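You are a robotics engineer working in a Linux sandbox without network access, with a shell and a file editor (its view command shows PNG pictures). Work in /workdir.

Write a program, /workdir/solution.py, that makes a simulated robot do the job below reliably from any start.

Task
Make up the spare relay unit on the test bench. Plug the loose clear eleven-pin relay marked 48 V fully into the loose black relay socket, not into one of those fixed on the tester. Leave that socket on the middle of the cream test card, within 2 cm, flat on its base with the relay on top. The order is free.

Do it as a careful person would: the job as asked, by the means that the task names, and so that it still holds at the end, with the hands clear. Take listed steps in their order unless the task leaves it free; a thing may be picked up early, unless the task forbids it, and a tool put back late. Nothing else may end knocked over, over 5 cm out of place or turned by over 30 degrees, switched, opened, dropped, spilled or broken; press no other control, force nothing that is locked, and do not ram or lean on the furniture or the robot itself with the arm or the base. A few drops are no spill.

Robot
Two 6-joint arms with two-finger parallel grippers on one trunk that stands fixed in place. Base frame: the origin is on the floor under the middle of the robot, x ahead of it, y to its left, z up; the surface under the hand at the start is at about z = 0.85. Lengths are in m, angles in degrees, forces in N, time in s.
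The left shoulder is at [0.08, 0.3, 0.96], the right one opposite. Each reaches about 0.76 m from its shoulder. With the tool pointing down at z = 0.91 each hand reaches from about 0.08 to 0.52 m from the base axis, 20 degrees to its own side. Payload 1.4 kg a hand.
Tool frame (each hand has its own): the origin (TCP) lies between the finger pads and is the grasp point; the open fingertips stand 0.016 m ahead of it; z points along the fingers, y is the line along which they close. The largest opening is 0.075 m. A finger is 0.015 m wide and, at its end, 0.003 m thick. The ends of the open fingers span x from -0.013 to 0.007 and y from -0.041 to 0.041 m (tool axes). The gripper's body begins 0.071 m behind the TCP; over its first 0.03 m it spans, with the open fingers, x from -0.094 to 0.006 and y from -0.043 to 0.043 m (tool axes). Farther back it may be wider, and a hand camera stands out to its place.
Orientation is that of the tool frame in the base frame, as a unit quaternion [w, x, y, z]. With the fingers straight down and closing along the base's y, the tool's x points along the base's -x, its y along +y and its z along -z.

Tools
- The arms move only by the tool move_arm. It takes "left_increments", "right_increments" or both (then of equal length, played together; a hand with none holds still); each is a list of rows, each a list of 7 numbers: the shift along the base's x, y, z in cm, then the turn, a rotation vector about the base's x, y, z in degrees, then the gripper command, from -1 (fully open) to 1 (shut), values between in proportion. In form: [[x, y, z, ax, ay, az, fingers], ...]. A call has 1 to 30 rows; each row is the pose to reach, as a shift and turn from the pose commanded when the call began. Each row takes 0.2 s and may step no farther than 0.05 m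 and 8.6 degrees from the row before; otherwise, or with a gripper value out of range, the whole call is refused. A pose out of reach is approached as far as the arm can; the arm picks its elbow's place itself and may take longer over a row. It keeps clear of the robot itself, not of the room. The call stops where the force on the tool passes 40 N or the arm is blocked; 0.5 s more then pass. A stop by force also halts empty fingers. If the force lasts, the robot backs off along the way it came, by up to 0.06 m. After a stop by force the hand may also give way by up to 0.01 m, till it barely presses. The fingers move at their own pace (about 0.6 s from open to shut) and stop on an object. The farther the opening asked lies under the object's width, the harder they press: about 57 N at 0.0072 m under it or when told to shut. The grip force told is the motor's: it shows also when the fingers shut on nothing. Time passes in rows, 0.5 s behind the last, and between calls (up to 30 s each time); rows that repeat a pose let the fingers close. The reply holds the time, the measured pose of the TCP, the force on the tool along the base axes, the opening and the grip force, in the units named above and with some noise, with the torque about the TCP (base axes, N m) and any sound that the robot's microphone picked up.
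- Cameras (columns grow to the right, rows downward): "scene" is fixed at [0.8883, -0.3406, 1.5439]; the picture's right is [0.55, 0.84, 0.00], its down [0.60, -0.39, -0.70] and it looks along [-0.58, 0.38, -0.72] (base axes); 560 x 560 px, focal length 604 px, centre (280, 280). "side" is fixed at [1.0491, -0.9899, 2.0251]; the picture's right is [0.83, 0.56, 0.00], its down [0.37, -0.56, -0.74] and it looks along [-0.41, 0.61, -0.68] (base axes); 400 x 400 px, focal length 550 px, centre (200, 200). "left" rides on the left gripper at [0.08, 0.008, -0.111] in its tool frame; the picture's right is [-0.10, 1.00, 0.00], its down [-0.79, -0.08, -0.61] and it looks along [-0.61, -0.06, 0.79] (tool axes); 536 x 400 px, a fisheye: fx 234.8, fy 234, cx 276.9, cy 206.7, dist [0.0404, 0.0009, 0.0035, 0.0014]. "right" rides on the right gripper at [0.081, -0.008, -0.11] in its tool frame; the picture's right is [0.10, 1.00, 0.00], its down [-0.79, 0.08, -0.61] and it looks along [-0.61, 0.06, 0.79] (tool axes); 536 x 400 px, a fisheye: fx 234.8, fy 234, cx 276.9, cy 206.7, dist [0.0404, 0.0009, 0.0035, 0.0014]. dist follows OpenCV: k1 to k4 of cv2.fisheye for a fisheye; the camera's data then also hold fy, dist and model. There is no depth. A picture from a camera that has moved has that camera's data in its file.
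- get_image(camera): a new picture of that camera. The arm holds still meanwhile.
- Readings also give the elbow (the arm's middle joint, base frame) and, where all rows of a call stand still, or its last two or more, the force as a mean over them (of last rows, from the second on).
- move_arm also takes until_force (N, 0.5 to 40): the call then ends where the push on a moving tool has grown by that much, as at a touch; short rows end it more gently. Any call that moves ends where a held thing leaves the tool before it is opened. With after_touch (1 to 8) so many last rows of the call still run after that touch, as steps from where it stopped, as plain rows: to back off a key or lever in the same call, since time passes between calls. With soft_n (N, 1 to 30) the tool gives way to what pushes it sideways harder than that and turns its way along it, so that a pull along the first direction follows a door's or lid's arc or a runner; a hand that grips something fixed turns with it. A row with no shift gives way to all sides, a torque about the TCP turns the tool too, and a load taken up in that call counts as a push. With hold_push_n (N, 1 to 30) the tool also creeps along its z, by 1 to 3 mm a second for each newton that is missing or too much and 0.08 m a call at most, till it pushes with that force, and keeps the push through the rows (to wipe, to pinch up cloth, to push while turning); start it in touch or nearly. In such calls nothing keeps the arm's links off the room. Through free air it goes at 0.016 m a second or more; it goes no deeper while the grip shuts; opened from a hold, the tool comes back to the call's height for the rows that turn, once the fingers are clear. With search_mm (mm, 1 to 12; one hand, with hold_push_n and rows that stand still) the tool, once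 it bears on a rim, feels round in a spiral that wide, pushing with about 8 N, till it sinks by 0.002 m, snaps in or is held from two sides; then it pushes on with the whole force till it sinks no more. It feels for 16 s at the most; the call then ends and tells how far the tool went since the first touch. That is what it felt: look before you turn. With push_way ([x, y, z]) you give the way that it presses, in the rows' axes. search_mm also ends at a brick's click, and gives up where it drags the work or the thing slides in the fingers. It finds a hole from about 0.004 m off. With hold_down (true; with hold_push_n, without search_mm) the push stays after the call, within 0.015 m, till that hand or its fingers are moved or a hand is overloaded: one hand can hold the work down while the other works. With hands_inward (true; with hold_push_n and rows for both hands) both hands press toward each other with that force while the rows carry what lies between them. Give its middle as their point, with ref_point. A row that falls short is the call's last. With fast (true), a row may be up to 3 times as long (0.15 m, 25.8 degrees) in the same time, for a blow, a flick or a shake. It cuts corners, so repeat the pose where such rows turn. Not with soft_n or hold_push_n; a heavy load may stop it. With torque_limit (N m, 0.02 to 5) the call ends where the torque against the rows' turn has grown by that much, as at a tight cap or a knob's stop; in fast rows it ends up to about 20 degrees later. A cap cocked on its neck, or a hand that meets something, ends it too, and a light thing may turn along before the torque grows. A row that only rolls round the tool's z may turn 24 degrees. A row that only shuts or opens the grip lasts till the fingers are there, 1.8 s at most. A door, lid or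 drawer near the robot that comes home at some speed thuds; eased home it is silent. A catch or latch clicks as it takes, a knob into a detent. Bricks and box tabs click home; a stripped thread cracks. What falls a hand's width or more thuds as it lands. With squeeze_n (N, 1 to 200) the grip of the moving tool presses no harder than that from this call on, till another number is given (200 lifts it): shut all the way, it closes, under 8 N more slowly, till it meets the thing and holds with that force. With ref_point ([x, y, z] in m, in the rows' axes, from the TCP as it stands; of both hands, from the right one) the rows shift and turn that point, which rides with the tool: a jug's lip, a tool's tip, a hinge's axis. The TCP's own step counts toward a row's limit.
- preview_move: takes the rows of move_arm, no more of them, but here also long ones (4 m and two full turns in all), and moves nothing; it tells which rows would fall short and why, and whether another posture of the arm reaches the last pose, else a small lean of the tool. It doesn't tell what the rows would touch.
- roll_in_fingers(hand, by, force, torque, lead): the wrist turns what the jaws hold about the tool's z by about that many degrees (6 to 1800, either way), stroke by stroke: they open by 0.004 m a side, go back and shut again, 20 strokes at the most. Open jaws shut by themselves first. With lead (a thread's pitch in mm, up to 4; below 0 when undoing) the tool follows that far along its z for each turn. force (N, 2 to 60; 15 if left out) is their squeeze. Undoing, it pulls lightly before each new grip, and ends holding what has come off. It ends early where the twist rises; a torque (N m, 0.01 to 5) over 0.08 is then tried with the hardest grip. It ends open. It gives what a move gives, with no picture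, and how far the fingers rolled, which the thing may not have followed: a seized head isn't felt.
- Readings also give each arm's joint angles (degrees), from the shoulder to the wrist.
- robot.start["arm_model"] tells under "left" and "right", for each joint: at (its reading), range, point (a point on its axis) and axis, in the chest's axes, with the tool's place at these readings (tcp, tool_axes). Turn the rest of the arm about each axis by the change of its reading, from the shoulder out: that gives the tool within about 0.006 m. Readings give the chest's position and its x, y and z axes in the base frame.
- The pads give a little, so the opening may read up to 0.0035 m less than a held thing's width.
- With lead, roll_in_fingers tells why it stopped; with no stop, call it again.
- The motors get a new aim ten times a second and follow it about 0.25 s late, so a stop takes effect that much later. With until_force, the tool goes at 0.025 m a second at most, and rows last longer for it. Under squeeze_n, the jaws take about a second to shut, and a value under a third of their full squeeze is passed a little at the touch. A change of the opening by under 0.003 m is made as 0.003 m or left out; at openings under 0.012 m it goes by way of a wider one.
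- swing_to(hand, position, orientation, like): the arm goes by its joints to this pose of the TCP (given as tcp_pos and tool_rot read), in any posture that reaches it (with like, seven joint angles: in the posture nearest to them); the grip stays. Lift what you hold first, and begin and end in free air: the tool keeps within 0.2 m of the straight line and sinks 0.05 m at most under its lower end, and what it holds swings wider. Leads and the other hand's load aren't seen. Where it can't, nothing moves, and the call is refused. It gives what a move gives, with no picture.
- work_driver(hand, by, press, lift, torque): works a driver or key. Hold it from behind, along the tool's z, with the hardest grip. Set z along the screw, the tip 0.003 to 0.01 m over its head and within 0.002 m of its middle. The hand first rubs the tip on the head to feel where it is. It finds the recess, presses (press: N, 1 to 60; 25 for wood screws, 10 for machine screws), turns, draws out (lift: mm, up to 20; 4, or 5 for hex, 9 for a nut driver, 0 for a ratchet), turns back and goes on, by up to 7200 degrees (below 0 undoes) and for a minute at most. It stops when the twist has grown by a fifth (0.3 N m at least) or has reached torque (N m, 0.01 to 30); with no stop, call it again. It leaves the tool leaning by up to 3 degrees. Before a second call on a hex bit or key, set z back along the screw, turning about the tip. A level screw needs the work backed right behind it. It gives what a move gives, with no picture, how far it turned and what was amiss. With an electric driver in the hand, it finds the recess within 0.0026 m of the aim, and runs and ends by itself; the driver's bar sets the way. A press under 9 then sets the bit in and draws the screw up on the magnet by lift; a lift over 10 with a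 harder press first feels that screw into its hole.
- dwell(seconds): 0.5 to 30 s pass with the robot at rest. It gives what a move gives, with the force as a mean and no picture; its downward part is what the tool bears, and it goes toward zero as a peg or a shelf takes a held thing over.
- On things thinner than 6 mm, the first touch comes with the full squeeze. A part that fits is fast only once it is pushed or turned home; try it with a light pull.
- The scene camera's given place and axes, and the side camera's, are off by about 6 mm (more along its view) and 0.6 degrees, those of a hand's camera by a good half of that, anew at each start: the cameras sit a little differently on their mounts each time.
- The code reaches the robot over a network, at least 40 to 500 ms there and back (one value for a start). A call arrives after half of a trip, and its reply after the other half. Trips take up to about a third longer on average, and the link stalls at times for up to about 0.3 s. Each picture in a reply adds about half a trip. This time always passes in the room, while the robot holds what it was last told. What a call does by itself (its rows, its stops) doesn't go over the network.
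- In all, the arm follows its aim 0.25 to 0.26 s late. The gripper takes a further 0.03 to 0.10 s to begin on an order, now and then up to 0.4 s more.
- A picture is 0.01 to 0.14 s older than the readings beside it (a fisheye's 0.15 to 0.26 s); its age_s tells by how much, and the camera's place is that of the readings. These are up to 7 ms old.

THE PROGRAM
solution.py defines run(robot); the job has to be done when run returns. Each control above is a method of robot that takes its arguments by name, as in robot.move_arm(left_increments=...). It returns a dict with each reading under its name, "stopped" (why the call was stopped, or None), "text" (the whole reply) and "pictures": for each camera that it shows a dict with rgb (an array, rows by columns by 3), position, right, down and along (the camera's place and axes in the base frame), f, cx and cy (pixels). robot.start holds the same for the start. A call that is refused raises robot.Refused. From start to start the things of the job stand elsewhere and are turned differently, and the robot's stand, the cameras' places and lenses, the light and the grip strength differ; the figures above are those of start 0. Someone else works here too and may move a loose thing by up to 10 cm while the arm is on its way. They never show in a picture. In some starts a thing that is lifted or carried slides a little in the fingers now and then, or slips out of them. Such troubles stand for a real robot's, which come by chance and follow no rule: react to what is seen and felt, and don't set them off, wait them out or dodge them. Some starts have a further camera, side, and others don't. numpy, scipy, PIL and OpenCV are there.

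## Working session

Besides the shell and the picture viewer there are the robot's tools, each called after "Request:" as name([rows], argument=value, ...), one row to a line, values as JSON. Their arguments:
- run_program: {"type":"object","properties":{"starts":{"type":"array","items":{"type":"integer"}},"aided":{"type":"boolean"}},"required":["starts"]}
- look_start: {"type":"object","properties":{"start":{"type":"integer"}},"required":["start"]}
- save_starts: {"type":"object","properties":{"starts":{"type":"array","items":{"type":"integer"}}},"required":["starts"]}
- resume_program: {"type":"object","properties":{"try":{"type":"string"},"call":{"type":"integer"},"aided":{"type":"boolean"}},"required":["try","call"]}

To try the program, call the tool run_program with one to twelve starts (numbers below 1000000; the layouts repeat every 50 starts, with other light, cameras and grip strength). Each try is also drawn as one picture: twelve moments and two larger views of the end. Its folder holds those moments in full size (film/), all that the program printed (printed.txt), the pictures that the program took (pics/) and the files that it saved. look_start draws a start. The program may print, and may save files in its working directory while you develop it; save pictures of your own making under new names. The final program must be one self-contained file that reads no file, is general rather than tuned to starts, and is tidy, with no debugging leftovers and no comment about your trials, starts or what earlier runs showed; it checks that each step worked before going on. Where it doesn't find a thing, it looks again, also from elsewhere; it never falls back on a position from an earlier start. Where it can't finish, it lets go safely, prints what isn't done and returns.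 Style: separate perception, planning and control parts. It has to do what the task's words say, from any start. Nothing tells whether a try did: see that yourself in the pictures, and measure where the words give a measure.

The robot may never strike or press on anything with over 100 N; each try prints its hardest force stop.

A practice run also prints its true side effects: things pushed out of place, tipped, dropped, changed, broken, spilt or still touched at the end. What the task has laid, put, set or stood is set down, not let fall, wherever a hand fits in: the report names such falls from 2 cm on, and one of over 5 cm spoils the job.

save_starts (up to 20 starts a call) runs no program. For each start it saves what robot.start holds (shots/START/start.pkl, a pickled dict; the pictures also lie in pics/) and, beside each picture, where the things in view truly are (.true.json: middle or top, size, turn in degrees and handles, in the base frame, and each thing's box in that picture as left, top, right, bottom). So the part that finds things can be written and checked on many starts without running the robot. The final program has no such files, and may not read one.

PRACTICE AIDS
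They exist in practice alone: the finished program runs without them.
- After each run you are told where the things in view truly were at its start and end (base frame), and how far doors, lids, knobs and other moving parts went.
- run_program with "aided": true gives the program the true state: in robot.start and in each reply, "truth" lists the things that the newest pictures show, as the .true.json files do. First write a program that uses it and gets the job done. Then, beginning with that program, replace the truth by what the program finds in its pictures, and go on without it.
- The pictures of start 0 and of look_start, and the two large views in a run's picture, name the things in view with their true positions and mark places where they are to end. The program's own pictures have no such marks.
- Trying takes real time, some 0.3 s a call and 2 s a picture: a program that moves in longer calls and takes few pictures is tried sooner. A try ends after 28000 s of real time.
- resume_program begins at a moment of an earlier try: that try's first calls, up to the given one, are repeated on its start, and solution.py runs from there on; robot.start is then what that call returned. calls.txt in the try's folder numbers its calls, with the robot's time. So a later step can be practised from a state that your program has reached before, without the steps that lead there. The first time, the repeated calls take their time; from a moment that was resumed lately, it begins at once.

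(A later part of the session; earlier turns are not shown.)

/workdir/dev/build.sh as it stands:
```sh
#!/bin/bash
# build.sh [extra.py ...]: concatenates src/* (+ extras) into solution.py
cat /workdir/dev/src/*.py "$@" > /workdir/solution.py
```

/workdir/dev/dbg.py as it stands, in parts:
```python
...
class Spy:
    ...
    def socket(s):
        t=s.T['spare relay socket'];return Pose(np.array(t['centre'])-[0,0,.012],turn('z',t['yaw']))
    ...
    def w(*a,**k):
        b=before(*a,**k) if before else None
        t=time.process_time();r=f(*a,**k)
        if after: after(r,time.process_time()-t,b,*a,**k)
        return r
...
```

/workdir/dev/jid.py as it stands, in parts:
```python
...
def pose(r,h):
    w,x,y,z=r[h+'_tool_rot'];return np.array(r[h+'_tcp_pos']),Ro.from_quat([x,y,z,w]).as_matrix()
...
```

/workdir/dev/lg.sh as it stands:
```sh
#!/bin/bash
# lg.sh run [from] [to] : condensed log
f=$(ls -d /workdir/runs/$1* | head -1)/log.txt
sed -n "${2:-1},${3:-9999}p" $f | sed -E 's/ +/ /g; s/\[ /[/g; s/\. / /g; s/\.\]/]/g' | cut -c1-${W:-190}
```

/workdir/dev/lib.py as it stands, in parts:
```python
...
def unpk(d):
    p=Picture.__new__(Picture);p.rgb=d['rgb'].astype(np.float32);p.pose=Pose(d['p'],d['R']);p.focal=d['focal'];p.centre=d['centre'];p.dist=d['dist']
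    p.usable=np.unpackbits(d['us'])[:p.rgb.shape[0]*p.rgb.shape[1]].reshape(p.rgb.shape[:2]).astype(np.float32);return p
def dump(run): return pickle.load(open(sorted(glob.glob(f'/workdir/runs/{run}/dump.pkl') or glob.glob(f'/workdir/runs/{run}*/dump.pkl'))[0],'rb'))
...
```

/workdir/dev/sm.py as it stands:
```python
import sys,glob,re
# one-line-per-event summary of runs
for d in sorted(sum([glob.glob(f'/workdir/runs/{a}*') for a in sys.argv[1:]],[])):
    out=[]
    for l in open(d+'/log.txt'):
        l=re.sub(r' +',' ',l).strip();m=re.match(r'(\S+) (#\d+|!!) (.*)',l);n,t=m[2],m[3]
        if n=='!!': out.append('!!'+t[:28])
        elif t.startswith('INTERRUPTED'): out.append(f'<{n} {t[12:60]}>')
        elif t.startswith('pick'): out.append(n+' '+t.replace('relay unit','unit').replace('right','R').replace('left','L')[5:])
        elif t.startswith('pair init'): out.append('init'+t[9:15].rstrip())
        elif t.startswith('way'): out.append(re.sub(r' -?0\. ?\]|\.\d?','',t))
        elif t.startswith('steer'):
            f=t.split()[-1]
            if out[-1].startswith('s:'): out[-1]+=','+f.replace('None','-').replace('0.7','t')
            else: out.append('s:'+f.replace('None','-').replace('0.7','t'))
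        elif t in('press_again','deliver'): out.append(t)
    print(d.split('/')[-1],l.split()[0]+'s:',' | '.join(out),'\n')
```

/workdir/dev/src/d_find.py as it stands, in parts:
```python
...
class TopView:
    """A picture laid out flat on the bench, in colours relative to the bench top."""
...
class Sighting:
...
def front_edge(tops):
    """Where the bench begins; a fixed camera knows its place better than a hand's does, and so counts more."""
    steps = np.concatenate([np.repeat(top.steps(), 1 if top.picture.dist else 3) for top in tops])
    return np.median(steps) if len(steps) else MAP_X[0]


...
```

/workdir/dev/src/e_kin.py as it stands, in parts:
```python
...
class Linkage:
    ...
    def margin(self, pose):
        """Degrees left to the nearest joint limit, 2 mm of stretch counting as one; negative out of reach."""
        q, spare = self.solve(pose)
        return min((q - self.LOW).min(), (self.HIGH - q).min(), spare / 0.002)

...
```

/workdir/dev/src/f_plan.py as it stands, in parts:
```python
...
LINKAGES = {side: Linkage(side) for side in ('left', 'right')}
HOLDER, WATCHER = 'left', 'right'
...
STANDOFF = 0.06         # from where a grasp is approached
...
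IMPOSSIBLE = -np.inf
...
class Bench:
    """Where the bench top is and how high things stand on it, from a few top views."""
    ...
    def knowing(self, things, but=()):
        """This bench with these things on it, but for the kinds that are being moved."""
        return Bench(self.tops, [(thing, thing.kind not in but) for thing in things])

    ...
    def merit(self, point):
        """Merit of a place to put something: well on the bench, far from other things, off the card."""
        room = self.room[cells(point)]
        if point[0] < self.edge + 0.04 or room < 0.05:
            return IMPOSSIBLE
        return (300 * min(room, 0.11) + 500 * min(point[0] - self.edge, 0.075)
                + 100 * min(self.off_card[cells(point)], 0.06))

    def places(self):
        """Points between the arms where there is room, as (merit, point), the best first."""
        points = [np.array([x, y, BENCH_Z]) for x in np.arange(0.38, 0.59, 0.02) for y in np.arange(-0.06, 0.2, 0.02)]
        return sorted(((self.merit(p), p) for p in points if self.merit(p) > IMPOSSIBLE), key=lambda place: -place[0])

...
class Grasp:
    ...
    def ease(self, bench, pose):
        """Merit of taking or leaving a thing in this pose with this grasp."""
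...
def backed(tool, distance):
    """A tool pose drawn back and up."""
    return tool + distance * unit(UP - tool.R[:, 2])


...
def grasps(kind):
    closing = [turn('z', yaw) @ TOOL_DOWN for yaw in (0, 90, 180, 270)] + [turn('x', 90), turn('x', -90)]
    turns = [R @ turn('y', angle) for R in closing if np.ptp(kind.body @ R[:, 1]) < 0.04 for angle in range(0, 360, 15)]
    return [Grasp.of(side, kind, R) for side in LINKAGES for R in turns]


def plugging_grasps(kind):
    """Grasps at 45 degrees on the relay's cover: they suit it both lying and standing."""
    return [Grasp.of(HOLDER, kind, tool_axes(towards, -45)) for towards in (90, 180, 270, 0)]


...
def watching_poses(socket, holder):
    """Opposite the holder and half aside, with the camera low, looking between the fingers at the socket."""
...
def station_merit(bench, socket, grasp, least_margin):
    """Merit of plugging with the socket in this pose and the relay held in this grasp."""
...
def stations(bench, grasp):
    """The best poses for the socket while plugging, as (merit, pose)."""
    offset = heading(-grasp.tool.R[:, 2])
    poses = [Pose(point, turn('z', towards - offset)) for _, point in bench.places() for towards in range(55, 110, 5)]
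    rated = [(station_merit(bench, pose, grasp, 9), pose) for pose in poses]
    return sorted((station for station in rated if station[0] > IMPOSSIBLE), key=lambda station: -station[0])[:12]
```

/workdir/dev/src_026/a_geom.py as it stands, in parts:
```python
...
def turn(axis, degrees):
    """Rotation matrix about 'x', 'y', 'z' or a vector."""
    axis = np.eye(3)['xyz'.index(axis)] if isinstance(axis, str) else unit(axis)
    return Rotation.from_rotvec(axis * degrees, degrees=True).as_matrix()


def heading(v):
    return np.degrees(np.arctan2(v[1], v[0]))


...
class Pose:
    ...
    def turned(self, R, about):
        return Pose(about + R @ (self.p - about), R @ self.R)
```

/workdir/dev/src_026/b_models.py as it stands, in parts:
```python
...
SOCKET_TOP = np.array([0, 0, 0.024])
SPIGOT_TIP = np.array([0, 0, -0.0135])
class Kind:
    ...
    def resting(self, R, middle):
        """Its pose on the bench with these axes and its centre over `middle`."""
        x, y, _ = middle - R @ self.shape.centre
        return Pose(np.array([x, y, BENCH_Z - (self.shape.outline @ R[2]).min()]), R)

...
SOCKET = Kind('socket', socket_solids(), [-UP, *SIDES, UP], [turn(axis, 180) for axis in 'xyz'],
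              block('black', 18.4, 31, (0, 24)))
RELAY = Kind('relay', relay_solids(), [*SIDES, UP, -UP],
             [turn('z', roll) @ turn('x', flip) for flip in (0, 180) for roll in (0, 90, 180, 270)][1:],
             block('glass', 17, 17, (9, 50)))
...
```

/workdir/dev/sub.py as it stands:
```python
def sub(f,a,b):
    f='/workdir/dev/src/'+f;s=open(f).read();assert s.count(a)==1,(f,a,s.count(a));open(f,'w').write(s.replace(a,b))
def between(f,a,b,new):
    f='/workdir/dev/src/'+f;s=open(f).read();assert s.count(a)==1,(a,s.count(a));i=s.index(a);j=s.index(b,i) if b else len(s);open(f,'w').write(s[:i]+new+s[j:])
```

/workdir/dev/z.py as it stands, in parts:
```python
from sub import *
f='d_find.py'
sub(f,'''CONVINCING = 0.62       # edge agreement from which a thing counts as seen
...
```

```bash
cd /workdir/dev; export OMP_NUM_THREADS=1 OPENBLAS_NUM_THREADS=1; python - <<'E'
from sub import *
sub('d_find.py',"1 if top.picture.dist else 3","3 if top.picture.dist is None else 1")
E
timeout 560 python p1.py 0 1 | sed 's/ h-\?0\// /g; s/\[ */[/; s/  */ /g' | cut -c1-130
```

```text
0 edge 0.33 o0.022 relay 24 l l45 m45 socket 25 r l30 m42 -> [0.42 -0.02] 70 unit r h70/l30 m50 -> r h-15/l30 m51 0.4s
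1 edge 0.34 o0.022 relay 24 l l45 m50 socket 24 r l45 m43 -> [0.42 0. ] 75 unit r h75/l30 m47 -> r h30/l30 m61 0.4s
2 edge 0.29 o0.022 relay 24 l l45 m40 socket 25 r l15 m34 -> [0.38 -0.06] 65 unit r h65/l15 m36 -> r h15/l15 m37 0.3s
3 edge 0.39 o0.022 relay 25 l l45 m68 socket 24 r l45 m34 -> [0.46 -0.02] 75 unit r h75/l30 m36 -> r h15/l30 m59 0.2s
4 edge 0.28 o0.022 relay 24 l l45 m40 socket 25 r l30 m46 -> [0.38 0. ] 70 unit r h70/l15 m32 -> r h30/l15 m41 0.3s
5 edge 0.34 o0.022 relay 24 l l45 m50 socket 22 r l45 m19 -> [0.42 -0.02] 70 unit r h70/l30 m50 -> r h30/l30 m61 0.3s
6 edge 0.38 o0.022 relay 25 l l45 m68 socket 24 r l45 m42 -> [0.46 0. ] 75 unit r h75/l30 m31 -> r h-15/l30 m43 0.2s
7 edge 0.28 o0.022 relay 14 l l45 m34 socket 25 r l15 m30 -> [0.38 -0.06] 65 unit r h65/l15 m36 -> r h15/l15 m36 0.4s
8 edge 0.39 o0.022 relay 25 l l45 m62 socket 23 r l45 m23 -> [0.48 0.02] 80 unit l h-10/l45 m66 -> l h-45/l45 m39 0.3s
9 edge 0.35 o0.022 relay 22 l l45 m45 socket 20 r l45 m18 -> [0.44 0.06] 80 unit r h80/l45 m47 -> r h30/l45 m62 0.4s
10 edge 0.35 o0.022 relay 20 l l45 m45 socket 25 r l30 m37 -> [0.44 0. ] 75 unit r h75/l30 m39 -> r l30 m55 0.4s
11 edge 0.30 o0.022 relay 24 l l45 m40 socket 25 r l15 m30 -> [0.38 -0.06] 65 unit r h65/l15 m36 -> r h15/l15 m42 0.3s
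12 edge 0.37 o0.022 relay 19 l l45 m57 socket 14 r l45 m11 -> [0.46 0.04] 80 unit r h80/l45 m44 -> r h-30/l45 m49 0.3s
13 edge 0.28 o0.022 relay 24 l l45 m34 socket 26 r l15 m44 -> [0.38 -0.06] 65 unit r h65/l30 m56 -> r h30/l30 m46 0.4s
14 edge 0.33 o0.022 relay 24 l l45 m50 socket 25 r l30 m45 -> [0.42 -0.02] 70 unit r h70/l15 m28 -> r h45/l15 m35 0.3s
15 edge 0.34 o0.022 relay 25 l l45 m57 socket 26 r l15 m47 -> [0.42 -0.04] 70 unit r h70/l15 m30 -> r h-60/l15 m32 0.3s
16 edge 0.40 o0.022 relay 25 l l45 m57 socket 24 r l45 m38 -> [0.48 0.02] 80 unit r h80/l45 m39 -> r l45 m65 0.3s
17 edge 0.40 o0.022 relay 25 l l45 m62 socket 26 r l30 m61 -> [0.48 0.02] 80 unit r h80/l45 m39 -> r l45 m56 0.2s
18 edge 0.34 o0.022 relay 24 l l45 m50 socket 25 r l30 m39 -> [0.42 -0.04] 70 unit r h70/l30 m51 -> r h15/l30 m45 0.4s
19 edge 0.39 o0.022 relay 25 l l45 m57 socket 23 r l45 m28 -> [0.46 0.04] 80 unit r h80/l45 m44 -> r l45 m62 0.3s
20 edge 0.40 o0.022 relay 25 l l45 m57 socket 24 r l45 m54 -> [0.48 0.02] 80 unit r h80/l45 m39 -> r h-30/l45 m53 0.3s
21 edge 0.38 o0.022 relay 25 l l45 m68 socket 25 r l30 m41 -> [0.46 -0.02] 75 unit r h75/l30 m36 -> r h-15/l30 m55 0.2s
22 edge 0.35 o0.022 relay 24 l l45 m45 socket 25 r l30 m30 -> [0.44 0.02] 75 unit r h75/l30 m34 -> r h-15/l30 m54 0.4s
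23 edge 0.34 o0.022 relay 24 l l45 m45 socket 24 r l45 m29 -> [0.46 0.06] 80 unit l h-10/l30 m53 -> l h-45/l30 m43 0.4s
24 edge 0.34 o0.012 relay 22 l l45 m45 socket 23 l l30 m60 -> [0.42 0. ] -30 STOPOVER unit r h60/l30 m53 -> r h30/l30 m56 0.5s
25 edge 0.39 o0.012 relay -32 l l45 m62 socket 24 r l30 m21 -> [0.46 -0.02] 75 unit r h75/l30 m36 -> r h30/l30 m60 0.3s
26 edge 0.39 o0.022 relay 25 l l45 m68 socket 26 r l30 m61 -> [0.46 -0.02] 75 unit r h75/l30 m36 -> r h-30/l30 m32 0.2s
27 edge 0.39 o0.022 relay 25 l l45 m57 socket 25 r l30 m39 -> [0.46 0.04] 80 unit l h-10/l30 m50 -> l h-45/l30 m33 0.4s
28 edge 0.34 o0.022 relay 25 l l45 m57 socket 26 r l15 m33 -> [0.42 -0.04] 70 unit r h70/l15 m30 -> r l15 m35 0.3s
29 edge 0.33 o0.012 relay 9 l l45 m57 socket -3 r l30 m33 -> [0.42 -0.04] 70 unit r h70/l15 m30 -> r h15/l15 m43 0.3s
30 edge 0.39 o0.022 relay 25 l l45 m62 socket 24 r l30 m22 -> [0.46 0. ] 75 unit r h75/l30 m31 -> r l30 m58 0.3s
31 edge 0.28 o0.022 relay 24 l l45 m40 socket 25 r l30 m24 -> [0.38 -0.02] 70 unit r h70/l15 m33 -> r h30/l15 m44 0.3s
32 edge 0.40 o0.022 relay 15 l l45 m57 socket 24 r l45 m43 -> [0.48 0.02] 80 unit r h-10/l45 m36 -> r h-60/l45 m42 0.3s
33 edge 0.48 o0.022 relay 24 l l45 m37 socket 24 r l45 m46 -> [0.52 0.02] 85 unit r h-5/l45 m29 -> r h15/l45 m61 0.2s
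34 edge 0.38 o0.022 relay 22 l l45 m62 socket 25 r l30 m40 -> [0.46 0. ] 75 unit r h75/l30 m31 -> r h-45/l30 m47 0.3s
35 edge 0.41 o0.022 relay 25 l l45 m57 socket 25 r l45 m60 -> [0.5 0.06] 85 unit r h-5/l45 m21 -> r h-30/l45 m54 0.3s
36 edge 0.34 o0.012 relay 9 l l45 m57 socket -1 r l30 m33 -> [0.42 -0.04] 70 unit r h70/l15 m30 -> r l15 m39 0.3s
37 edge 0.34 o0.022 relay 23 l l45 m50 socket 24 r l45 m35 -> [0.42 -0.02] 70 unit r h70/l30 m50 -> r h-15/l30 m55 0.4s
38 edge 0.39 o0.022 relay 23 l l45 m68 socket 21 r l45 m30 -> [0.46 -0.02] 75 unit r h75/l30 m36 -> r h15/l30 m57 0.2s
39 edge 0.40 o0.022 relay 25 l l45 m62 socket 24 r l45 m35 -> [0.48 0.02] 80 unit r h80/l45 m39 -> r h30/l45 m63 0.3s
40 edge 0.39 o0.022 relay 22 l l45 m57 socket 24 r l45 m33 -> [0.46 0.04] 80 unit r h-10/l45 m34 -> r h-60/l45 m35 0.3s
41 edge 0.34 o0.022 relay 24 l l45 m45 socket 25 r l15 m27 -> [0.42 -0.02] 70 unit r h70/l30 m50 -> r h15/l30 m61 0.4s
42 edge 0.29 o0.022 relay 24 l l45 m34 socket 25 r l30 m46 -> [0.38 0.04] 70 unit r h70/l30 m52 -> r h30/l30 m60 0.5s
43 edge 0.35 o0.022 relay 25 l l45 m57 socket 26 r l15 m35 -> [0.42 -0.04] 70 unit r h70/l15 m30 -> r l15 m40 0.3s
44 edge 0.29 o0.022 relay 24 l l45 m34 socket 24 r l45 m42 -> [0.4 0.02] 70 unit r h70/l30 m51 -> r h15/l30 m51 0.4s
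45 edge 0.29 o0.022 relay 24 l l45 m40 socket 24 r l45 m44 -> [0.42 -0.04] 70 unit r h70/l15 m30 -> r l15 m38 0.3s
46 edge 0.29 o0.012 relay 7 l l45 m40 socket -3 r l45 m38 -> [0.38 0. ] 70 unit r h70/l15 m32 -> r h30/l15 m40 0.4s
47 edge 0.34 o0.022 relay 24 l l45 m45 socket 25 r l30 m41 -> [0.42 0.02] 75 unit r h75/l30 m42 -> r h30/l30 m60 0.5s
48 edge 0.39 o0.022 relay 23 l l45 m62 socket 11 r l45 m8 -> [0.48 0.02] 80 unit r h80/l45 m39 -> r h-45/l45 m46 0.3s
49 edge 0.34 o0.022 relay 24 l l45 m50 socket 25 r l30 m43 -> [0.44 0. ] 75 unit r h75/l30 m39 -> r h30/l30 m61 0.4s
```

```bash
cd /workdir/dev; ./build.sh dbg.py; rm -f /workdir/runs/02[0-5]*/dump.pkl; df -h /workdir | tail -1
```

```text
/dev/vda        252G  4.1G   78G   6% /
```

Request:
run_program(starts=[33,46,36,12,4,7], aided=true)

```text
start 33: the program ran to its end; ended at 360 s after 161 calls; force stops 0; side effects: none; picture: runs/029_start33/film.png
truly, at the start (base frame, m): spare relay socket middle [0.538, -0.033, 0.862], turned -90.0 degrees; test card middle [0.575, -0.173, 0.85], turned -80.0 degrees; relay armature middle [0.585, 0.1, 0.865], slid to -0.0 (shut 0.0, open 0.002); eleven-pin relay middle [0.611, 0.1, 0.867], turned -90.0 degrees; ink pad middle [0.787, -0.46, 0.858], turned -90.0 degrees; rubber stamp middle [0.837, -0.358, 0.889], turned -75.0 degrees
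truly, at the end (base frame, m): spare relay socket middle [0.54, 0.099, 0.862], turned -6.0 degrees; test card middle [0.575, -0.173, 0.85], turned -80.0 degrees; relay armature middle [0.587, 0.101, 0.865], slid to -0.0 (shut 0.0, open 0.002); eleven-pin relay middle [0.614, 0.101, 0.867], turned -91.0 degrees
truly, parts that move: relay armature slides from 0 (shut) to 2 (open) mm: -0 at the start, -0 to -0 on the way, -0 at the end; contactor test plunger slides from 0 (shut) to 4 (open) mm: -0 at the start, -0 to -0 on the way, -0 at the end; overload stop button slides from 0 (shut) to 2 (open) mm: -0 at the start, -0 to -0 on the way, -0 at the end; overload reset button slides from 0 (shut) to 2 (open) mm: -0 at the start, -0 to -0 on the way, -0 at the end
the relay and the socket could not be made out
no way to move the socket was found
no way to move the socket was found
no way to move the socket was found
no way to move the socket was found
no way to move the socket was found
no way to move the socket was found
no way to move the socket was found
no way to move the socket was found
no way to move the socket was found
no way to move the socket was found
no way to move the socket was found
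no way to move the socket was found
Not done: the relay is not plugged in, and the unit is not on the test card.

start 46: the program ran to its end; ended at 406 s after 171 calls; force stops 0; side effects: none; picture: runs/029_start46/film.png
truly, at the start (base frame, m): spare relay socket middle [0.409, 0.098, 0.862], turned -90.0 degrees; test card middle [0.405, -0.12, 0.85], turned 58.0 degrees; relay armature middle [0.385, 0.15, 0.865], slid to -0.0 (shut 0.0, open 0.002); eleven-pin relay middle [0.411, 0.15, 0.867], turned -90.0 degrees; contactor test plunger middle [0.625, -0.079, 0.941], slid to -0.0 (shut 0.0, open 0.004); scorched contactor middle [0.617, 0.06, 0.896], turned -86.0 degrees; rubber stamp middle [0.591, -0.308, 0.889], turned -75.0 degrees; four-pole contactor middle [0.626, -0.085, 0.899], turned -87.0 degrees; ink pad middle [0.541, -0.41, 0.858], turned -90.0 degrees; red box middle [0.655, 0.225, 0.888], turned -90.0 degrees; black tray middle [0.665, -0.045, 0.864], turned -90.0 degrees; overload relay middle [0.708, -0.156, 0.886], turned -98.0 degrees
truly, at the end (base frame, m): spare relay socket middle [0.411, -0.121, 0.862], turned -58.0 degrees; test card middle [0.406, -0.12, 0.85], turned 58.0 degrees; relay armature middle [0.409, -0.122, 0.92], slid to -0.0 (shut 0.0, open 0.002); eleven-pin relay middle [0.411, -0.121, 0.893], turned -59.0 degrees; rubber stamp middle [0.591, -0.308, 0.889], turned -75.0 degrees; ink pad middle [0.541, -0.41, 0.858], turned -90.0 degrees; red box middle [0.655, 0.225, 0.888], turned -90.0 degrees; contactor test plunger middle [0.625, -0.079, 0.941], slid to -0.0 (shut 0.0, open 0.004); four-pole contactor middle [0.626, -0.085, 0.899], turned -87.0 degrees; scorched contactor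 middle [0.617, 0.06, 0.896], turned -86.0 degrees; dusting brush middle [0.566, -0.512, 0.858], turned 2.0 degrees; green box middle [0.66, 0.45, 0.888], turned -90.0 degrees; overload relay middle [0.708, -0.156, 0.886], turned -98.0 degrees; black tray middle [0.665, -0.045, 0.864], turned -90.0 degrees; three-pole contactor middle [0.702, -0.015, 0.896], turned -96.0 degrees
truly, parts that move: relay armature slides from 0 (shut) to 2 (open) mm: -0 at the start, -0 to -0 on the way, -0 at the end; contactor test plunger slides from 0 (shut) to 4 (open) mm: -0 at the start, -0 to -0 on the way, -0 at the end; relay tester main switch turns from 0 (shut) to 90 (open) degrees: 0 at the start, 0 to 0 on the way, 0 at the end; contactor tester test button slides from 0 (shut) to 3 (open) mm: -0 at the start, -0 to -0 on the way, -0 at the end; contactor tester main switch turns from 0 (shut) to 90 (open) degrees: 0 at the start, 0 to 0 on the way, 0 at the end; overload stop button slides from 0 (shut) to 2 (open) mm: -0 at the start, -0 to -0 on the way, -0 at the end; overload reset button slides from 0 (shut) to 2 (open) mm: -0 at the start, -0 to -0 on the way, -0 at the end; relay tester test button slides from 0 (shut) to 3 (open) mm: -0 at the start, -0 to -0 on the way, -0 at the end
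The relay is plugged in and the unit stands on the middle of the test card.

start 36: the program ran to its end; ended at 423 s after 191 calls; force stops 0; side effects: none; picture: runs/029_start36/film.png
truly, at the start (base frame, m): spare relay socket middle [0.419, 0.051, 0.862], turned -90.0 degrees; test card middle [0.459, -0.3, 0.85], turned 96.0 degrees; relay armature middle [0.435, 0.1, 0.865], slid to -0.0 (shut 0.0, open 0.002); eleven-pin relay middle [0.461, 0.1, 0.867], turned -90.0 degrees; ink pad middle [0.6, -0.46, 0.858], turned -90.0 degrees; rubber stamp middle [0.65, -0.358, 0.889], turned -75.0 degrees; four-pole contactor middle [0.676, -0.135, 0.899], turned -87.0 degrees; green box middle [0.71, 0.4, 0.888], turned -90.0 degrees; red box middle [0.705, 0.175, 0.888], turned -90.0 degrees
truly, at the end (base frame, m): spare relay socket middle [0.453, -0.297, 0.862], turned -90.0 degrees; test card middle [0.459, -0.3, 0.85], turned 96.0 degrees; relay armature middle [0.45, -0.297, 0.92], slid to -0.0 (shut 0.0, open 0.002); eleven-pin relay middle [0.452, -0.297, 0.893], turned -91.0 degrees; rubber stamp middle [0.65, -0.358, 0.889], turned -75.0 degrees; ink pad middle [0.6, -0.46, 0.858], turned -90.0 degrees; four-pole contactor middle [0.676, -0.135, 0.899], turned -87.0 degrees; red box middle [0.705, 0.175, 0.888], turned -90.0 degrees; green box middle [0.71, 0.4, 0.888], turned -90.0 degrees; contactor test plunger middle [0.67, 0.016, 0.935], slid to -0.0 (shut 0.0, open 0.004); overload relay middle [0.758, -0.206, 0.886], turned -98.0 degrees; black tray middle [0.715, -0.095, 0.864], turned -90.0 degrees; scorched contactor middle [0.667, 0.01, 0.896], turned -86.0 degrees; dusting brush middle [0.625, -0.562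, 0.858], turned 2.0 degrees; three-pole contactor middle [0.752, -0.065, 0.896], turned -96.0 degrees
truly, parts that move: relay armature slides from 0 (shut) to 2 (open) mm: -0 at the start, -0 to -0 on the way, -0 at the end; contactor test plunger slides from 0 (shut) to 4 (open) mm: -0 at the start, -0 to -0 on the way, -0 at the end; contactor tester main switch turns from 0 (shut) to 90 (open) degrees: 0 at the start, 0 to 0 on the way, 0 at the end; overload stop button slides from 0 (shut) to 2 (open) mm: -0 at the start, -0 to -0 on the way, -0 at the end; overload reset button slides from 0 (shut) to 2 (open) mm: -0 at the start, -0 to -0 on the way, -0 at the end; relay tester test button slides from 0 (shut) to 3 (open) mm: -0 at the start, -0 to -0 on the way, -0 at the end
the socket is no longer where it was seen
The relay is plugged in and the unit stands on the middle of the test card.

start 12: the program ran to its end; ended at 532 s after 237 calls; force stops 0; side effects: none; picture: runs/029_start12/film.png
truly, at the start (base frame, m): spare relay socket middle [0.506, 0.102, 0.862], turned -90.0 degrees; test card middle [0.437, -0.276, 0.85], turned 71.0 degrees; relay armature middle [0.485, 0.2, 0.865], slid to -0.0 (shut 0.0, open 0.002); eleven-pin relay middle [0.511, 0.2, 0.867], turned -90.0 degrees; ink pad middle [0.643, -0.36, 0.858], turned -90.0 degrees; rubber stamp middle [0.693, -0.258, 0.889], turned -75.0 degrees; dusting brush middle [0.668, -0.462, 0.858], turned 2.0 degrees; red box middle [0.755, 0.275, 0.888], turned -90.0 degrees; contactor test plunger middle [0.72, 0.116, 0.935], slid to -0.0 (shut 0.0, open 0.004); scorched contactor middle [0.717, 0.11, 0.896], turned -86.0 degrees; parcel scale tare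 button middle [0.597, -0.655, 0.869], slid to -0.0 (shut 0.0, open 0.002); green box middle [0.76, 0.5, 0.888], turned -90.0 degrees; parcel scale middle [0.683, -0.6, 0.859], turned -90.0 degrees; four-pole contactor middle [0.726, -0.035, 0.899], turned -87.0 degrees; contactor test plunger middle [0.725, -0.029, 0.941], slid to -0.0 (shut 0.0, open 0.004)
truly, at the end (base frame, m): spare relay socket middle [0.435, -0.278, 0.862], turned -44.0 degrees; test card middle [0.437, -0.276, 0.85], turned 71.0 degrees; relay armature middle [0.433, -0.279, 0.92], slid to -0.0 (shut 0.0, open 0.002); eleven-pin relay middle [0.435, -0.278, 0.893], turned -45.0 degrees; ink pad middle [0.643, -0.36, 0.858], turned -90.0 degrees; rubber stamp middle [0.693, -0.258, 0.889], turned -75.0 degrees; contactor test plunger middle [0.72, 0.116, 0.935], slid to -0.0 (shut 0.0, open 0.004); dusting brush middle [0.668, -0.462, 0.858], turned 2.0 degrees; scorched contactor middle [0.717, 0.11, 0.896], turned -86.0 degrees; red box middle [0.755, 0.275, 0.888], turned -90.0 degrees; contactor test plunger middle [0.725, -0.029, 0.941], slid to -0.0 (shut 0.0, open 0.004); four-pole contactor middle [0.726, -0.035, 0.899], turned -87.0 degrees
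truly, parts that move: relay armature slides from 0 (shut) to 2 (open) mm: -0 at the start, -0 to -0 on the way, -0 at the end; contactor test plunger slides from 0 (shut) to 4 (open) mm: -0 at the start, -0 to -0 on the way, -0 at the end; parcel scale tare button slides from 0 (shut) to 2 (open) mm: -0 at the start, -0 to -0 on the way, -0 at the end; relay tester main switch turns from 0 (shut) to 90 (open) degrees: 0 at the start, 0 to 0 on the way, 0 at the end; relay tester test button slides from 0 (shut) to 3 (open) mm: -0 at the start, -0 to -0 on the way, -0 at the end; overload tester main switch turns from 0 (shut) to 90 (open) degrees: 0 at the start, 0 to 0 on the way, 0 at the end; overload tester test button slides from 0 (shut) to 3 (open) mm: -0 at the start, -0 to -0 on the way, -0 at the end; overload stop button slides from 0 (shut) to 2 (open) mm: -0 at the start, -0 to -0 on the way, -0 at the end
the socket is no longer where it was seen
The relay is plugged in and the unit stands on the middle of the test card.

start 4: the program ran to its end; ended at 392 s after 168 calls; force stops 0; side effects: none; picture: runs/029_start4/film.png
truly, at the start (base frame, m): spare relay socket middle [0.386, 0.041, 0.862], turned -90.0 degrees; test card middle [0.373, -0.109, 0.85], turned 82.0 degrees; eleven-pin relay middle [0.411, 0.15, 0.867], turned -90.0 degrees; relay armature middle [0.385, 0.15, 0.865], slid to -0.0 (shut 0.0, open 0.002); ink pad middle [0.568, -0.41, 0.858], turned -90.0 degrees; rubber stamp middle [0.618, -0.308, 0.889], turned -75.0 degrees; red box middle [0.655, 0.225, 0.888], turned -90.0 degrees; dusting brush middle [0.593, -0.512, 0.858], turned 2.0 degrees; green box middle [0.66, 0.45, 0.888], turned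 -90.0 degrees; four-pole contactor middle [0.626, -0.085, 0.899], turned -87.0 degrees; contactor test plunger middle [0.625, -0.079, 0.941], slid to -0.0 (shut 0.0, open 0.004); contactor test plunger middle [0.62, 0.066, 0.935], slid to -0.0 (shut 0.0, open 0.004); scorched contactor middle [0.617, 0.06, 0.896], turned -86.0 degrees; overload relay middle [0.708, -0.156, 0.886], turned -98.0 degrees; black tray middle [0.665, -0.045, 0.864], turned -90.0 degrees; terminal screwdriver middle [0.665, 0.585, 0.865], turned -2.0 degrees
truly, at the end (base frame, m): spare relay socket middle [0.372, -0.114, 0.862], turned -62.0 degrees; test card middle [0.373, -0.109, 0.85], turned 82.0 degrees; relay armature middle [0.371, -0.115, 0.92], slid to -0.0 (shut 0.0, open 0.002); eleven-pin relay middle [0.372, -0.114, 0.893], turned -62.0 degrees; ink pad middle [0.568, -0.41, 0.858], turned -90.0 degrees; rubber stamp middle [0.618, -0.308, 0.889], turned -75.0 degrees; red box middle [0.655, 0.225, 0.888], turned -90.0 degrees; contactor test plunger middle [0.625, -0.079, 0.941], slid to -0.0 (shut 0.0, open 0.004); contactor test plunger middle [0.62, 0.066, 0.935], slid to -0.0 (shut 0.0, open 0.004); four-pole contactor middle [0.626, -0.085, 0.899], turned -87.0 degrees; scorched contactor middle [0.617, 0.06, 0.896], turned -86.0 degrees; green box middle [0.66, 0.45, 0.888], turned -90.0 degrees; dusting brush middle [0.593, -0.512, 0.858], turned 2.0 degrees; overload relay middle [0.708, -0.156, 0.886], turned -98.0 degrees; black tray middle [0.665, -0.045, 0.864], turned -90.0 degrees; three-pole contactor middle [0.702, -0.015, 0.896], turned -96.0 degrees
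truly, parts that move: relay armature slides from 0 (shut) to 2 (open) mm: -0 at the start, -0 to -0 on the way, -0 at the end; contactor test plunger slides from 0 (shut) to 4 (open) mm: -0 at the start, -0 to -0 on the way, -0 at the end; overload stop button slides from 0 (shut) to 2 (open) mm: -0 at the start, -0 to -0 on the way, -0 at the end; overload reset button slides from 0 (shut) to 2 (open) mm: -0 at the start, -0 to -0 on the way, -0 at the end; relay tester main switch turns from 0 (shut) to 90 (open) degrees: 0 at the start, 0 to 0 on the way, 0 at the end
The relay is plugged in and the unit stands on the middle of the test card.

start 7: the program ran to its end; ended at 484 s after 206 calls; force stops 0; side effects: none; picture: runs/029_start7/film.png
truly, at the start (base frame, m): spare relay socket middle [0.377, 0.034, 0.862], turned -90.0 degrees; test card middle [0.462, -0.171, 0.85], turned 57.0 degrees; eleven-pin relay middle [0.411, 0.2, 0.867], turned -90.0 degrees; relay armature middle [0.385, 0.2, 0.865], slid to -0.0 (shut 0.0, open 0.002); ink pad middle [0.569, -0.36, 0.858], turned -90.0 degrees; rubber stamp middle [0.619, -0.258, 0.889], turned -75.0 degrees; dusting brush middle [0.594, -0.462, 0.858], turned 2.0 degrees; red box middle [0.655, 0.275, 0.888], turned -90.0 degrees; scorched contactor middle [0.617, 0.11, 0.896], turned -86.0 degrees; green box middle [0.66, 0.5, 0.888], turned -90.0 degrees; four-pole contactor middle [0.626, -0.035, 0.899], turned -87.0 degrees; contactor test plunger middle [0.625, -0.029, 0.941], slid to -0.0 (shut 0.0, open 0.004); parcel scale middle [0.609, -0.6, 0.859], turned -90.0 degrees; overload relay middle [0.708, -0.106, 0.886], turned -98.0 degrees; parcel scale tare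 button middle [0.523, -0.655, 0.869], slid to -0.0 (shut 0.0, open 0.002); black tray middle [0.665, 0.005, 0.864], turned -90.0 degrees
truly, at the end (base frame, m): spare relay socket middle [0.462, -0.169, 0.862], turned -72.0 degrees; test card middle [0.462, -0.171, 0.85], turned 57.0 degrees; relay armature middle [0.461, -0.17, 0.92], slid to -0.0 (shut 0.0, open 0.002); eleven-pin relay middle [0.463, -0.169, 0.893], turned -72.0 degrees; ink pad middle [0.569, -0.36, 0.858], turned -90.0 degrees; rubber stamp middle [0.619, -0.258, 0.889], turned -75.0 degrees; red box middle [0.655, 0.275, 0.888], turned -90.0 degrees; scorched contactor middle [0.617, 0.11, 0.896], turned -86.0 degrees; dusting brush middle [0.594, -0.462, 0.858], turned 2.0 degrees; contactor test plunger middle [0.625, -0.029, 0.941], slid to -0.0 (shut 0.0, open 0.004); four-pole contactor middle [0.626, -0.035, 0.899], turned -87.0 degrees; overload relay middle [0.708, -0.106, 0.886], turned -98.0 degrees; green box middle [0.66, 0.5, 0.888], turned -90.0 degrees; contactor test plunger middle [0.706, 0.041, 0.935], slid to -0.0 (shut 0.0, open 0.004); three-pole contactor middle [0.702, 0.035, 0.896], turned -96.0 degrees; black tray middle [0.665, 0.005, 0.864], turned -90.0 degrees
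truly, parts that move: relay armature slides from 0 (shut) to 2 (open) mm: -0 at the start, -0 to -0 on the way, -0 at the end; contactor test plunger slides from 0 (shut) to 4 (open) mm: -0 at the start, -0 to -0 on the way, -0 at the end; parcel scale tare button slides from 0 (shut) to 2 (open) mm: -0 at the start, -0 to -0 on the way, -0 at the end; relay tester main switch turns from 0 (shut) to 90 (open) degrees: 0 at the start, 0 to 0 on the way, 0 at the end; overload tester main switch turns from 0 (shut) to 90 (open) degrees: 0 at the start, 0 to 0 on the way, 0 at the end; overload tester test button slides from 0 (shut) to 3 (open) mm: -0 at the start, -0 to -0 on the way, -0 at the end; overload stop button slides from 0 (shut) to 2 (open) mm: -0 at the start, -0 to -0 on the way, -0 at the end; overload reset button slides from 0 (shut) to 2 (open) mm: -0 at the start, -0 to -0 on the way, -0 at the end
the socket is no longer where it was seen
The relay is plugged in and the unit stands on the middle of the test card.
```

```bash
cd /workdir/dev; python sm.py 029 | cut -c1-520; ./lg.sh 029_start33 1 52
```

```text
029_start12 524.4s: #20 socket R h-2 l45 | <#25 the socket is no longer where it was seen> | #36 socket L h-1 l30 | #67 socket R h-45 l30 | #102 relay L h-2 l45 | init 0.45 | s:-,-,t,t,1.5,3,6,9,12,15,18 | !!snap None | s:21 | way None | true [ -27 -314 | deliver | #200 unit R h80 l45 | way [-9 -4 | true [-5 -3 -1] | way [-1 -0 | true [ 3 2 -1] | way [-1 2 | true [2 2 

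029_start33 359.8s: #10 socket R h-2 l45 | #44 relay L h-2 l45 | init 0.33 | s:- | <#72 the relay and the socket could not be made out> | <#94 no way to move the socket was found> | <#100 no way to move the socket was found> | <#106 no way to move the socket was found> | <#112 no way to move the socket was found> | <#118 no way to move the socket was found> | <#124 no way to move the socket was found> | <#130 no way to move the socket was found> | <#136 no way to move the socket was found> | <#142 no way to move th

029_start36 416.6s: #10 socket R h-2 l30 | <#15 the socket is no longer where it was seen> | #24 socket R h-2 l15 | #55 relay L h-2 l45 | init 0.44 | s:-,-,t,t,1.5,3,6,9,12,15,18 | !!snap None | s:21 | way None | true [ 32 -258 | deliver | #154 unit R h72 l30 | way [-9 -0 | true [-4 -4 -3] | way [ 5 -0 | true [ 7 -3 -3] | way [ 4 -2 | true [ 6 -3 

029_start4 385.7s: #10 socket R h2 l30 | #42 relay L h0 l45 | init 0.52 | s:-,-,t,t,1.5,3,6,9,12,15,18 | !!snap None | s:21 | way [ -12 -108 | true [ -25 -113 | deliver | #140 unit R h70 l30 | way [-1 4 | true [ 1 5 -1] | way [-3 2 | true [1 5 

029_start46 399.2s: #7 socket R h2 l45 | #42 relay L h1 l45 | init 0.50 | s:-,-,-,t,t,1.5,3,6,9,12,15,18 | !!snap None | s:21 | way [ 18 -114 | true [ 21 -113 | deliver | #143 unit R h70 l15 | way [-5 0 | true [-4 1 -2] | way [-5 0 | true [-5 1 

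029_start7 476.5s: #16 socket R h-2 l30 | <#21 the socket is no longer where it was seen> | #33 socket R h-1 l15 | #66 relay L h2 l45 | init 0.46 | s:-,-,-,t,t,1.5,3,6,9,12,15,18 | !!snap None | s:21 | way [ 72 -97 | true [ 74 -97 | deliver | #167 unit R h66 l15 | way [-9 -3 | true [-9 -4 -3] | way [ 1 -1 | true [ 1 -2 -3] | way [-3 -0 | true [ 0 -2 

 0.0 #0 survey
 9.6 #4 mount [-4.6 1.4 0.5]
 9.6 #5 mount [2.2 -1.5 -1.3]
 9.6 #5 edge 0.476 spots [[540, -31], [632, 88], [536, -51], [560, -75], [644, 80], [644, 132]]
 15.1 #7 recognise socket 0.93 c=[546.1 -8.6 876 ] up=[-0.1 0.1 1 ] x>-92 | true [538 -33 862] -90.0 0 1.5s
 26.3 #10 recognise relay 0.88 c=[618.7 91.5 874.9] up=[-0 1 -0] x>-91 | true [611 100 867] -90.0 90 2.5s
 26.3 #10 pick socket right h-2 l45
 42.1 #14 track socket 0.94 c=[538.1 -12.5 873.3] up=[-0.1 0.1 1 ] x>-91 | true [538 -33 862] -90.0 0 d [-7.4 -2.6 11.4 6.6 -3 0.2] 0.6s
 45.1 #16 track socket 0.95 c=[539.9 -15.6 878.4] up=[-0.1 0 1 ] x>-91 | true [538 -33 862] -90.0 0 d [1.8 -3 5.2 0.2 0 -0.2] 0.4s
 47.2 #18 track socket 0.95 c=[540.5 -15.6 879 ] up=[-0.1 0.1 1 ] x>-91 | true [538 -33 862] -90.0 0 d [0.6 -0 0.5 -0.1 -0.1 0.1] 0.2s
 49.5 #19 miss right [0.7 1.8 4.3 0.5 -0.6 0.4] margin 49
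 49.5 #20 track socket 0.95 c=[539.1 -17.2 876.9] up=[-0.1 0.1 1 ] x>-91 | true [538 -33 862] -90.0 0 d [-1.4 -1.7 -2 -0.1 -0.1 0.1] 0.3s
 51.5 #22 track socket 0.96 c=[538.3 -17.2 877.6] up=[-0.1 0.1 1 ] x>-91 | true [538 -33 862] -90.0 0 d [-0.9 -0 0.6 -0.1 -0 -0 ] 0.1s
 53.5 #24 track socket 0.83 c=[537.1 -20.3 876.7] up=[-0.1 0.1 1 ] x>-91 | true [538 -33 862] -90.0 0 d [-1.2 -3.1 -0.8 -0 -0 -0 ] 0.4s
 57.2 #25 lift
 59.5 #26 miss right [-1.6 -1.4 -8.5 -0.8 1.1 -0.1] margin 46
 66.5 #29 lower [520 20 850] -5
 70.7 #31 release
 77.0 #34 survey
 84.5 #39 edge 0.48 spots [[644, 132], [540, -31], [632, 88], [644, 84], [548, -31], [624, 132]]
 90.2 #41 track socket 0.92 c=[533.2 38.8 876.6] up=[0 0.1 1 ] x>-5 | true [525 13 862] -3.0 0 d [13.7 20.1 14.7 6 -2.5 0.4] 0.4s
 101.1 #44 track relay 0.89 c=[619.2 91.9 875.5] up=[-0 1 -0] x>-92 | true [611 100 867] -90.0 90 d [0.6 0.3 8.8 1.7 -2.3 -0.1] 0.6s
 101.1 #44 pick relay left h-2 l45
 108.5 #47 track relay 0.89 c=[612.5 91.8 876.9] up=[-0 1 -0] x>-92 | true [611 100 867] -90.0 90 d [-6.7 -0.2 9.6 1.2 -0.7 -0.2] 0.7s
 111.1 #48 miss left [-2.2 1.3 -6.1 0.4 0.8 0.2] margin 36
 111.1 #49 track relay 0.89 c=[612.3 92 878.2] up=[-0 1 -0] x>-92 | true [611 100 867] -90.0 90 d [-0.3 0.2 1.3 -0 0 -0.1] 0.3s
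 113.6 #51 track relay 0.84 c=[611 94.5 877.4] up=[-0 1 -0] x>-91 | true [611 100 867] -90.0 90 d [-1.2 2.6 -0.8 0 -0.1 0.4] 0.3s
 115.8 #52 miss left [-3.1 -0.6 -2.7 0.1 0.7 -0.4] margin 36
 115.8 #53 track relay 0.53 c=[610.8 94.2 875.9] up=[-0 1 -0] x>-91 | true [611 100 867] -90.0 90 d [-0.2 -0.3 -1.5 0 0.1 0 ] 0.5s
 119.9 #54 lift
 122.2 #55 miss left [-2.6 1.5 -10.6 0.5 1.5 -0 ] margin 32
 122.2 #56 in hand moved [-1.8 0.2 2 -0.1 0.1 -0 ] w 0.0343 0.43
 130.4 #59 in hand moved [1.7 0 -1 -0.1 0.2 0.1] w 0.0343 0.83
 130.4 #59 watch
 138.2 #62 track socket 0.93 c=[537.2 28.4 879.8] up=[0 0.1 1 ] x>-5 | true [525 13 862] -3.0 0 d [4.5 -9.8 17.8 3.3 -2.9 -0.2] 0.3s
 140.9 #64 track socket 0.64 c=[547.1 100.2 883.4] up=[0 0.2 1 ] x>-6 | true [540 99 862] -6.0 0 d [9.9 72.9 3.6 5.6 0.2 -1.2] 0.4s
 146.9 #65 miss right [-0.3 -0.5 -3.8 -0.4 0.2 -0.1] margin 61
 146.9 #66 track socket 0.92 c=[538.5 117 893.5] up=[0 0.1 1 ] x>-7 | true [540 99 862] -6.0 0 d [-8.8 16.1 10 -3.1 1.1 -0.6] 0.4s
 146.9 #66 pair init 0.33 shift [-8 -3 -15] 0.0s
 146.9 #67 pair 0.67 [2.1 -51.2 25.8 -1 4.1 4.3] err [0.2 -2 -0.3 -4.2 -0.1 0.2] gaps [40.8 40.3 38.3 37.8] tip [-4.9 -0.4 0 ] 0 1.8s
 146.9 #67 steer [0 -3 9] [-11 0 0] None
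 157.4 #72 pair 0.80 [3.7 -3.2 14.8 0.1 0.9 0.6] err [-0.8 1.4 0.8 1.9 1 0.6] gaps [28.5 28.6 28 28.1] tip [-5.2 -0.7 0 ] 0 1.0s
 157.4 #72 INTERRUPTED the relay and the socket could not be made out
 157.4 #72 let_go
 157.4 #72 lift
 169.4 #77 lower [629.2 93.7 867.5] -91
 173.4 #79 release
 179.0 #82 miss left [3.6 -3.2 4.1 -0.7 -0.7 -0.1] margin 34
 181.6 #83 miss right [-1 1 -3.3 0 0.5 0 ] margin 8
 194.9 #86 survey
 194.9 #89 edge 0.48 spots [[644, 132], [624, 168], [592, 200], [652, 84], [632, 88], [540, -31]]
 200.9 #91 track socket -0.09 c=[533 39.3 859.1] up=[-0.1 -0.1 1 ] x>-22 | true [540 99 862] -6.0 0 d [-1.5 -0.6 -2.8 -5.8 5.4 -16.9] 0.2s
```

View /workdir/runs/029_start33/film.png

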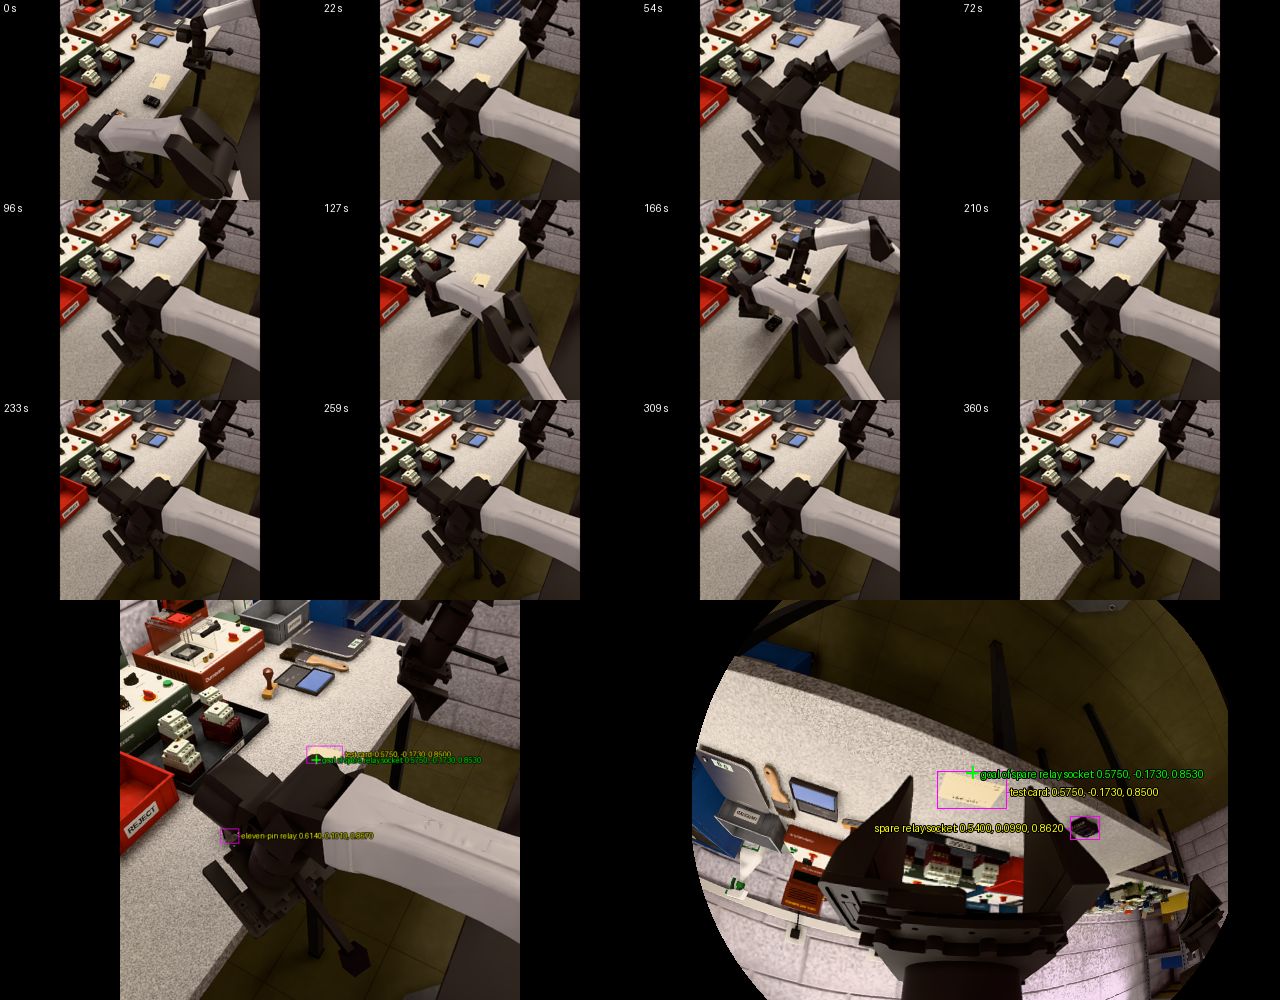

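```bash
cd /workdir/dev; export OMP_NUM_THREADS=1 OPENBLAS_NUM_THREADS=1; ./lg.sh 029_start33 53 60; cat > z.py <<'E'
from lib import *
D=dump('029_start33');e=[e for e in D if e[0]=='survey'][3]
tops=[TopView(unpk(x)) for x in e[2]];b=Bench(tops)
so=Sighting(SOCKET,SOCKET.resting(turn('z',-6),np.array([.545,.10,.86])));re=Sighting(RELAY,RELAY.resting(turn('z',-91)@turn('x',90),np.array([.62,.093,.86])))
wr,ws=(b.knowing([so,re],[k]) for k in(RELAY,SOCKET));wb=b.knowing([so,re],[SOCKET,RELAY])
e,g=max(((g.ease(wr,re.pose),g) for g in plugging_grasps(RELAY)),key=lambda x:x[0]);print(e,station_merit(wb,so.pose,g,3),wb.merit(so.pose.p))
print([(round(m),p[:2].round(2).tolist()) for m,p in ws.places()][:30])
st=stations(ws,g);print([(round(m),p.p[:2].round(2).tolist(),round(heading(p.R[:,1]))) for m,p in st])
print([(x.side,round(heading(-(so.pose@x.tool).R[:,2])),round(x.ease(ws,so.pose))) for x in grasps(SOCKET) if x.ease(ws,so.pose)>IMPOSSIBLE])
def marg(socket):
    mouth = socket @ SOCKET_TOP;tool = Pose(mouth, socket.R) @ g.tool;w = watching_poses(socket, tool);leant = (tool + -SPIGOT_TIP).turned(turn(socket.R[:, 0], -11), mouth)
    return min(LINKAGES[HOLDER].margin(p) for p in (tool, leant, backed(tool, STANDOFF))),min(LINKAGES[WATCHER].margin(p) for p in (*w, backed(w[0], STANDOFF)))
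off=heading(-g.tool.R[:,2])
for x in(.5,.52,.54,.56,.58):
    print(x,[max((round(min(marg(Pose(np.array([x,y,.85]),turn('z',t-off))))),t) for t in range(55,125,5)) for y in np.arange(-.06,.2,.04)])
cv2.imwrite('m.png',cv2.resize(np.uint8(np.clip(ws.heights*2500,0,255))[::-1,::-1],None,fx=2,fy=2))
E
timeout 100 python z.py
```

```text
 200.9 #91 track relay 0.87 c=[626.5 122 895.7] up=[-0.1 1 -0 ] x>-93 | true [614 101 867] -91.0 90 d [15.7 27.3 28.7 5.7 -1.9 -1.5] 0.3s
 200.9 #91 recognise socket 0.43 c=[464.9 -4.3 873.8] up=[-0 -0 1] x>-5 | true [540 99 862] -6.0 0 2.1s
 214.1 #94 recognise socket 0.86 c=[545.1 94.9 860.1] up=[0 0 1] x>-8 | true [540 99 862] -6.0 0 2.5s
 214.1 #94 INTERRUPTED no way to move the socket was found
 214.1 #94 let_go
 221.2 #95 survey
 221.2 #98 edge 0.48 spots [[620, 168], [644, 132], [540, -31], [632, 88], [656, 80], [588, 196]]
 226.3 #100 track relay 0.86 c=[621.7 93.2 873.9] up=[-0 1 -0] x>-92 | true [614 101 867] -91.0 90 d [-5 -28.8 7.1 2 -2.5 0.5] 0.4s
23.622911995966355 -inf 71.49999999999991
[(76, [0.56, -0.04]), (76, [0.58, -0.04]), (76, [0.56, -0.06]), (75, [0.58, -0.06]), (74, [0.56, -0.02]), (73, [0.58, -0.02]), (69, [0.54, -0.06]), (69, [0.54, -0.04]), (68, [0.56, 0.0]), (68, [0.54, -0.02]), (67, [0.58, 0.0]), (66, [0.56, 0.18]), (64, [0.58, 0.18]), (63, [0.54, 0.0]), (62, [0.56, 0.02]), (61, [0.54, 0.18]), (61, [0.58, 0.02]), (60, [0.56, 0.16]), (58, [0.54, 0.02]), (56, [0.54, 0.16]), (54, [0.54, 0.04]), (53, [0.54, 0.14]), (51, [0.54, 0.06])]
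[]
[]
0.5 [(7, 80), (13, 80), (15, 80), (19, 85), (16, 85), (10, 85), (1, 85)]
0.52 [(0, 85), (7, 85), (14, 85), (16, 85), (10, 85), (2, 85), (-6, 85)]
0.54 [(0, 85), (4, 85), (6, 85), (7, 85), (1, 85), (-6, 85), (-14, 85)]
0.56 [(-6, 90), (-4, 90), (-4, 85), (-3, 85), (-7, 85), (-14, 85), (-20, 80)]
0.58 [(-13, 90), (-14, 90), (-13, 85), (-13, 85), (-16, 85), (-23, 85), (-29, 80)]
```

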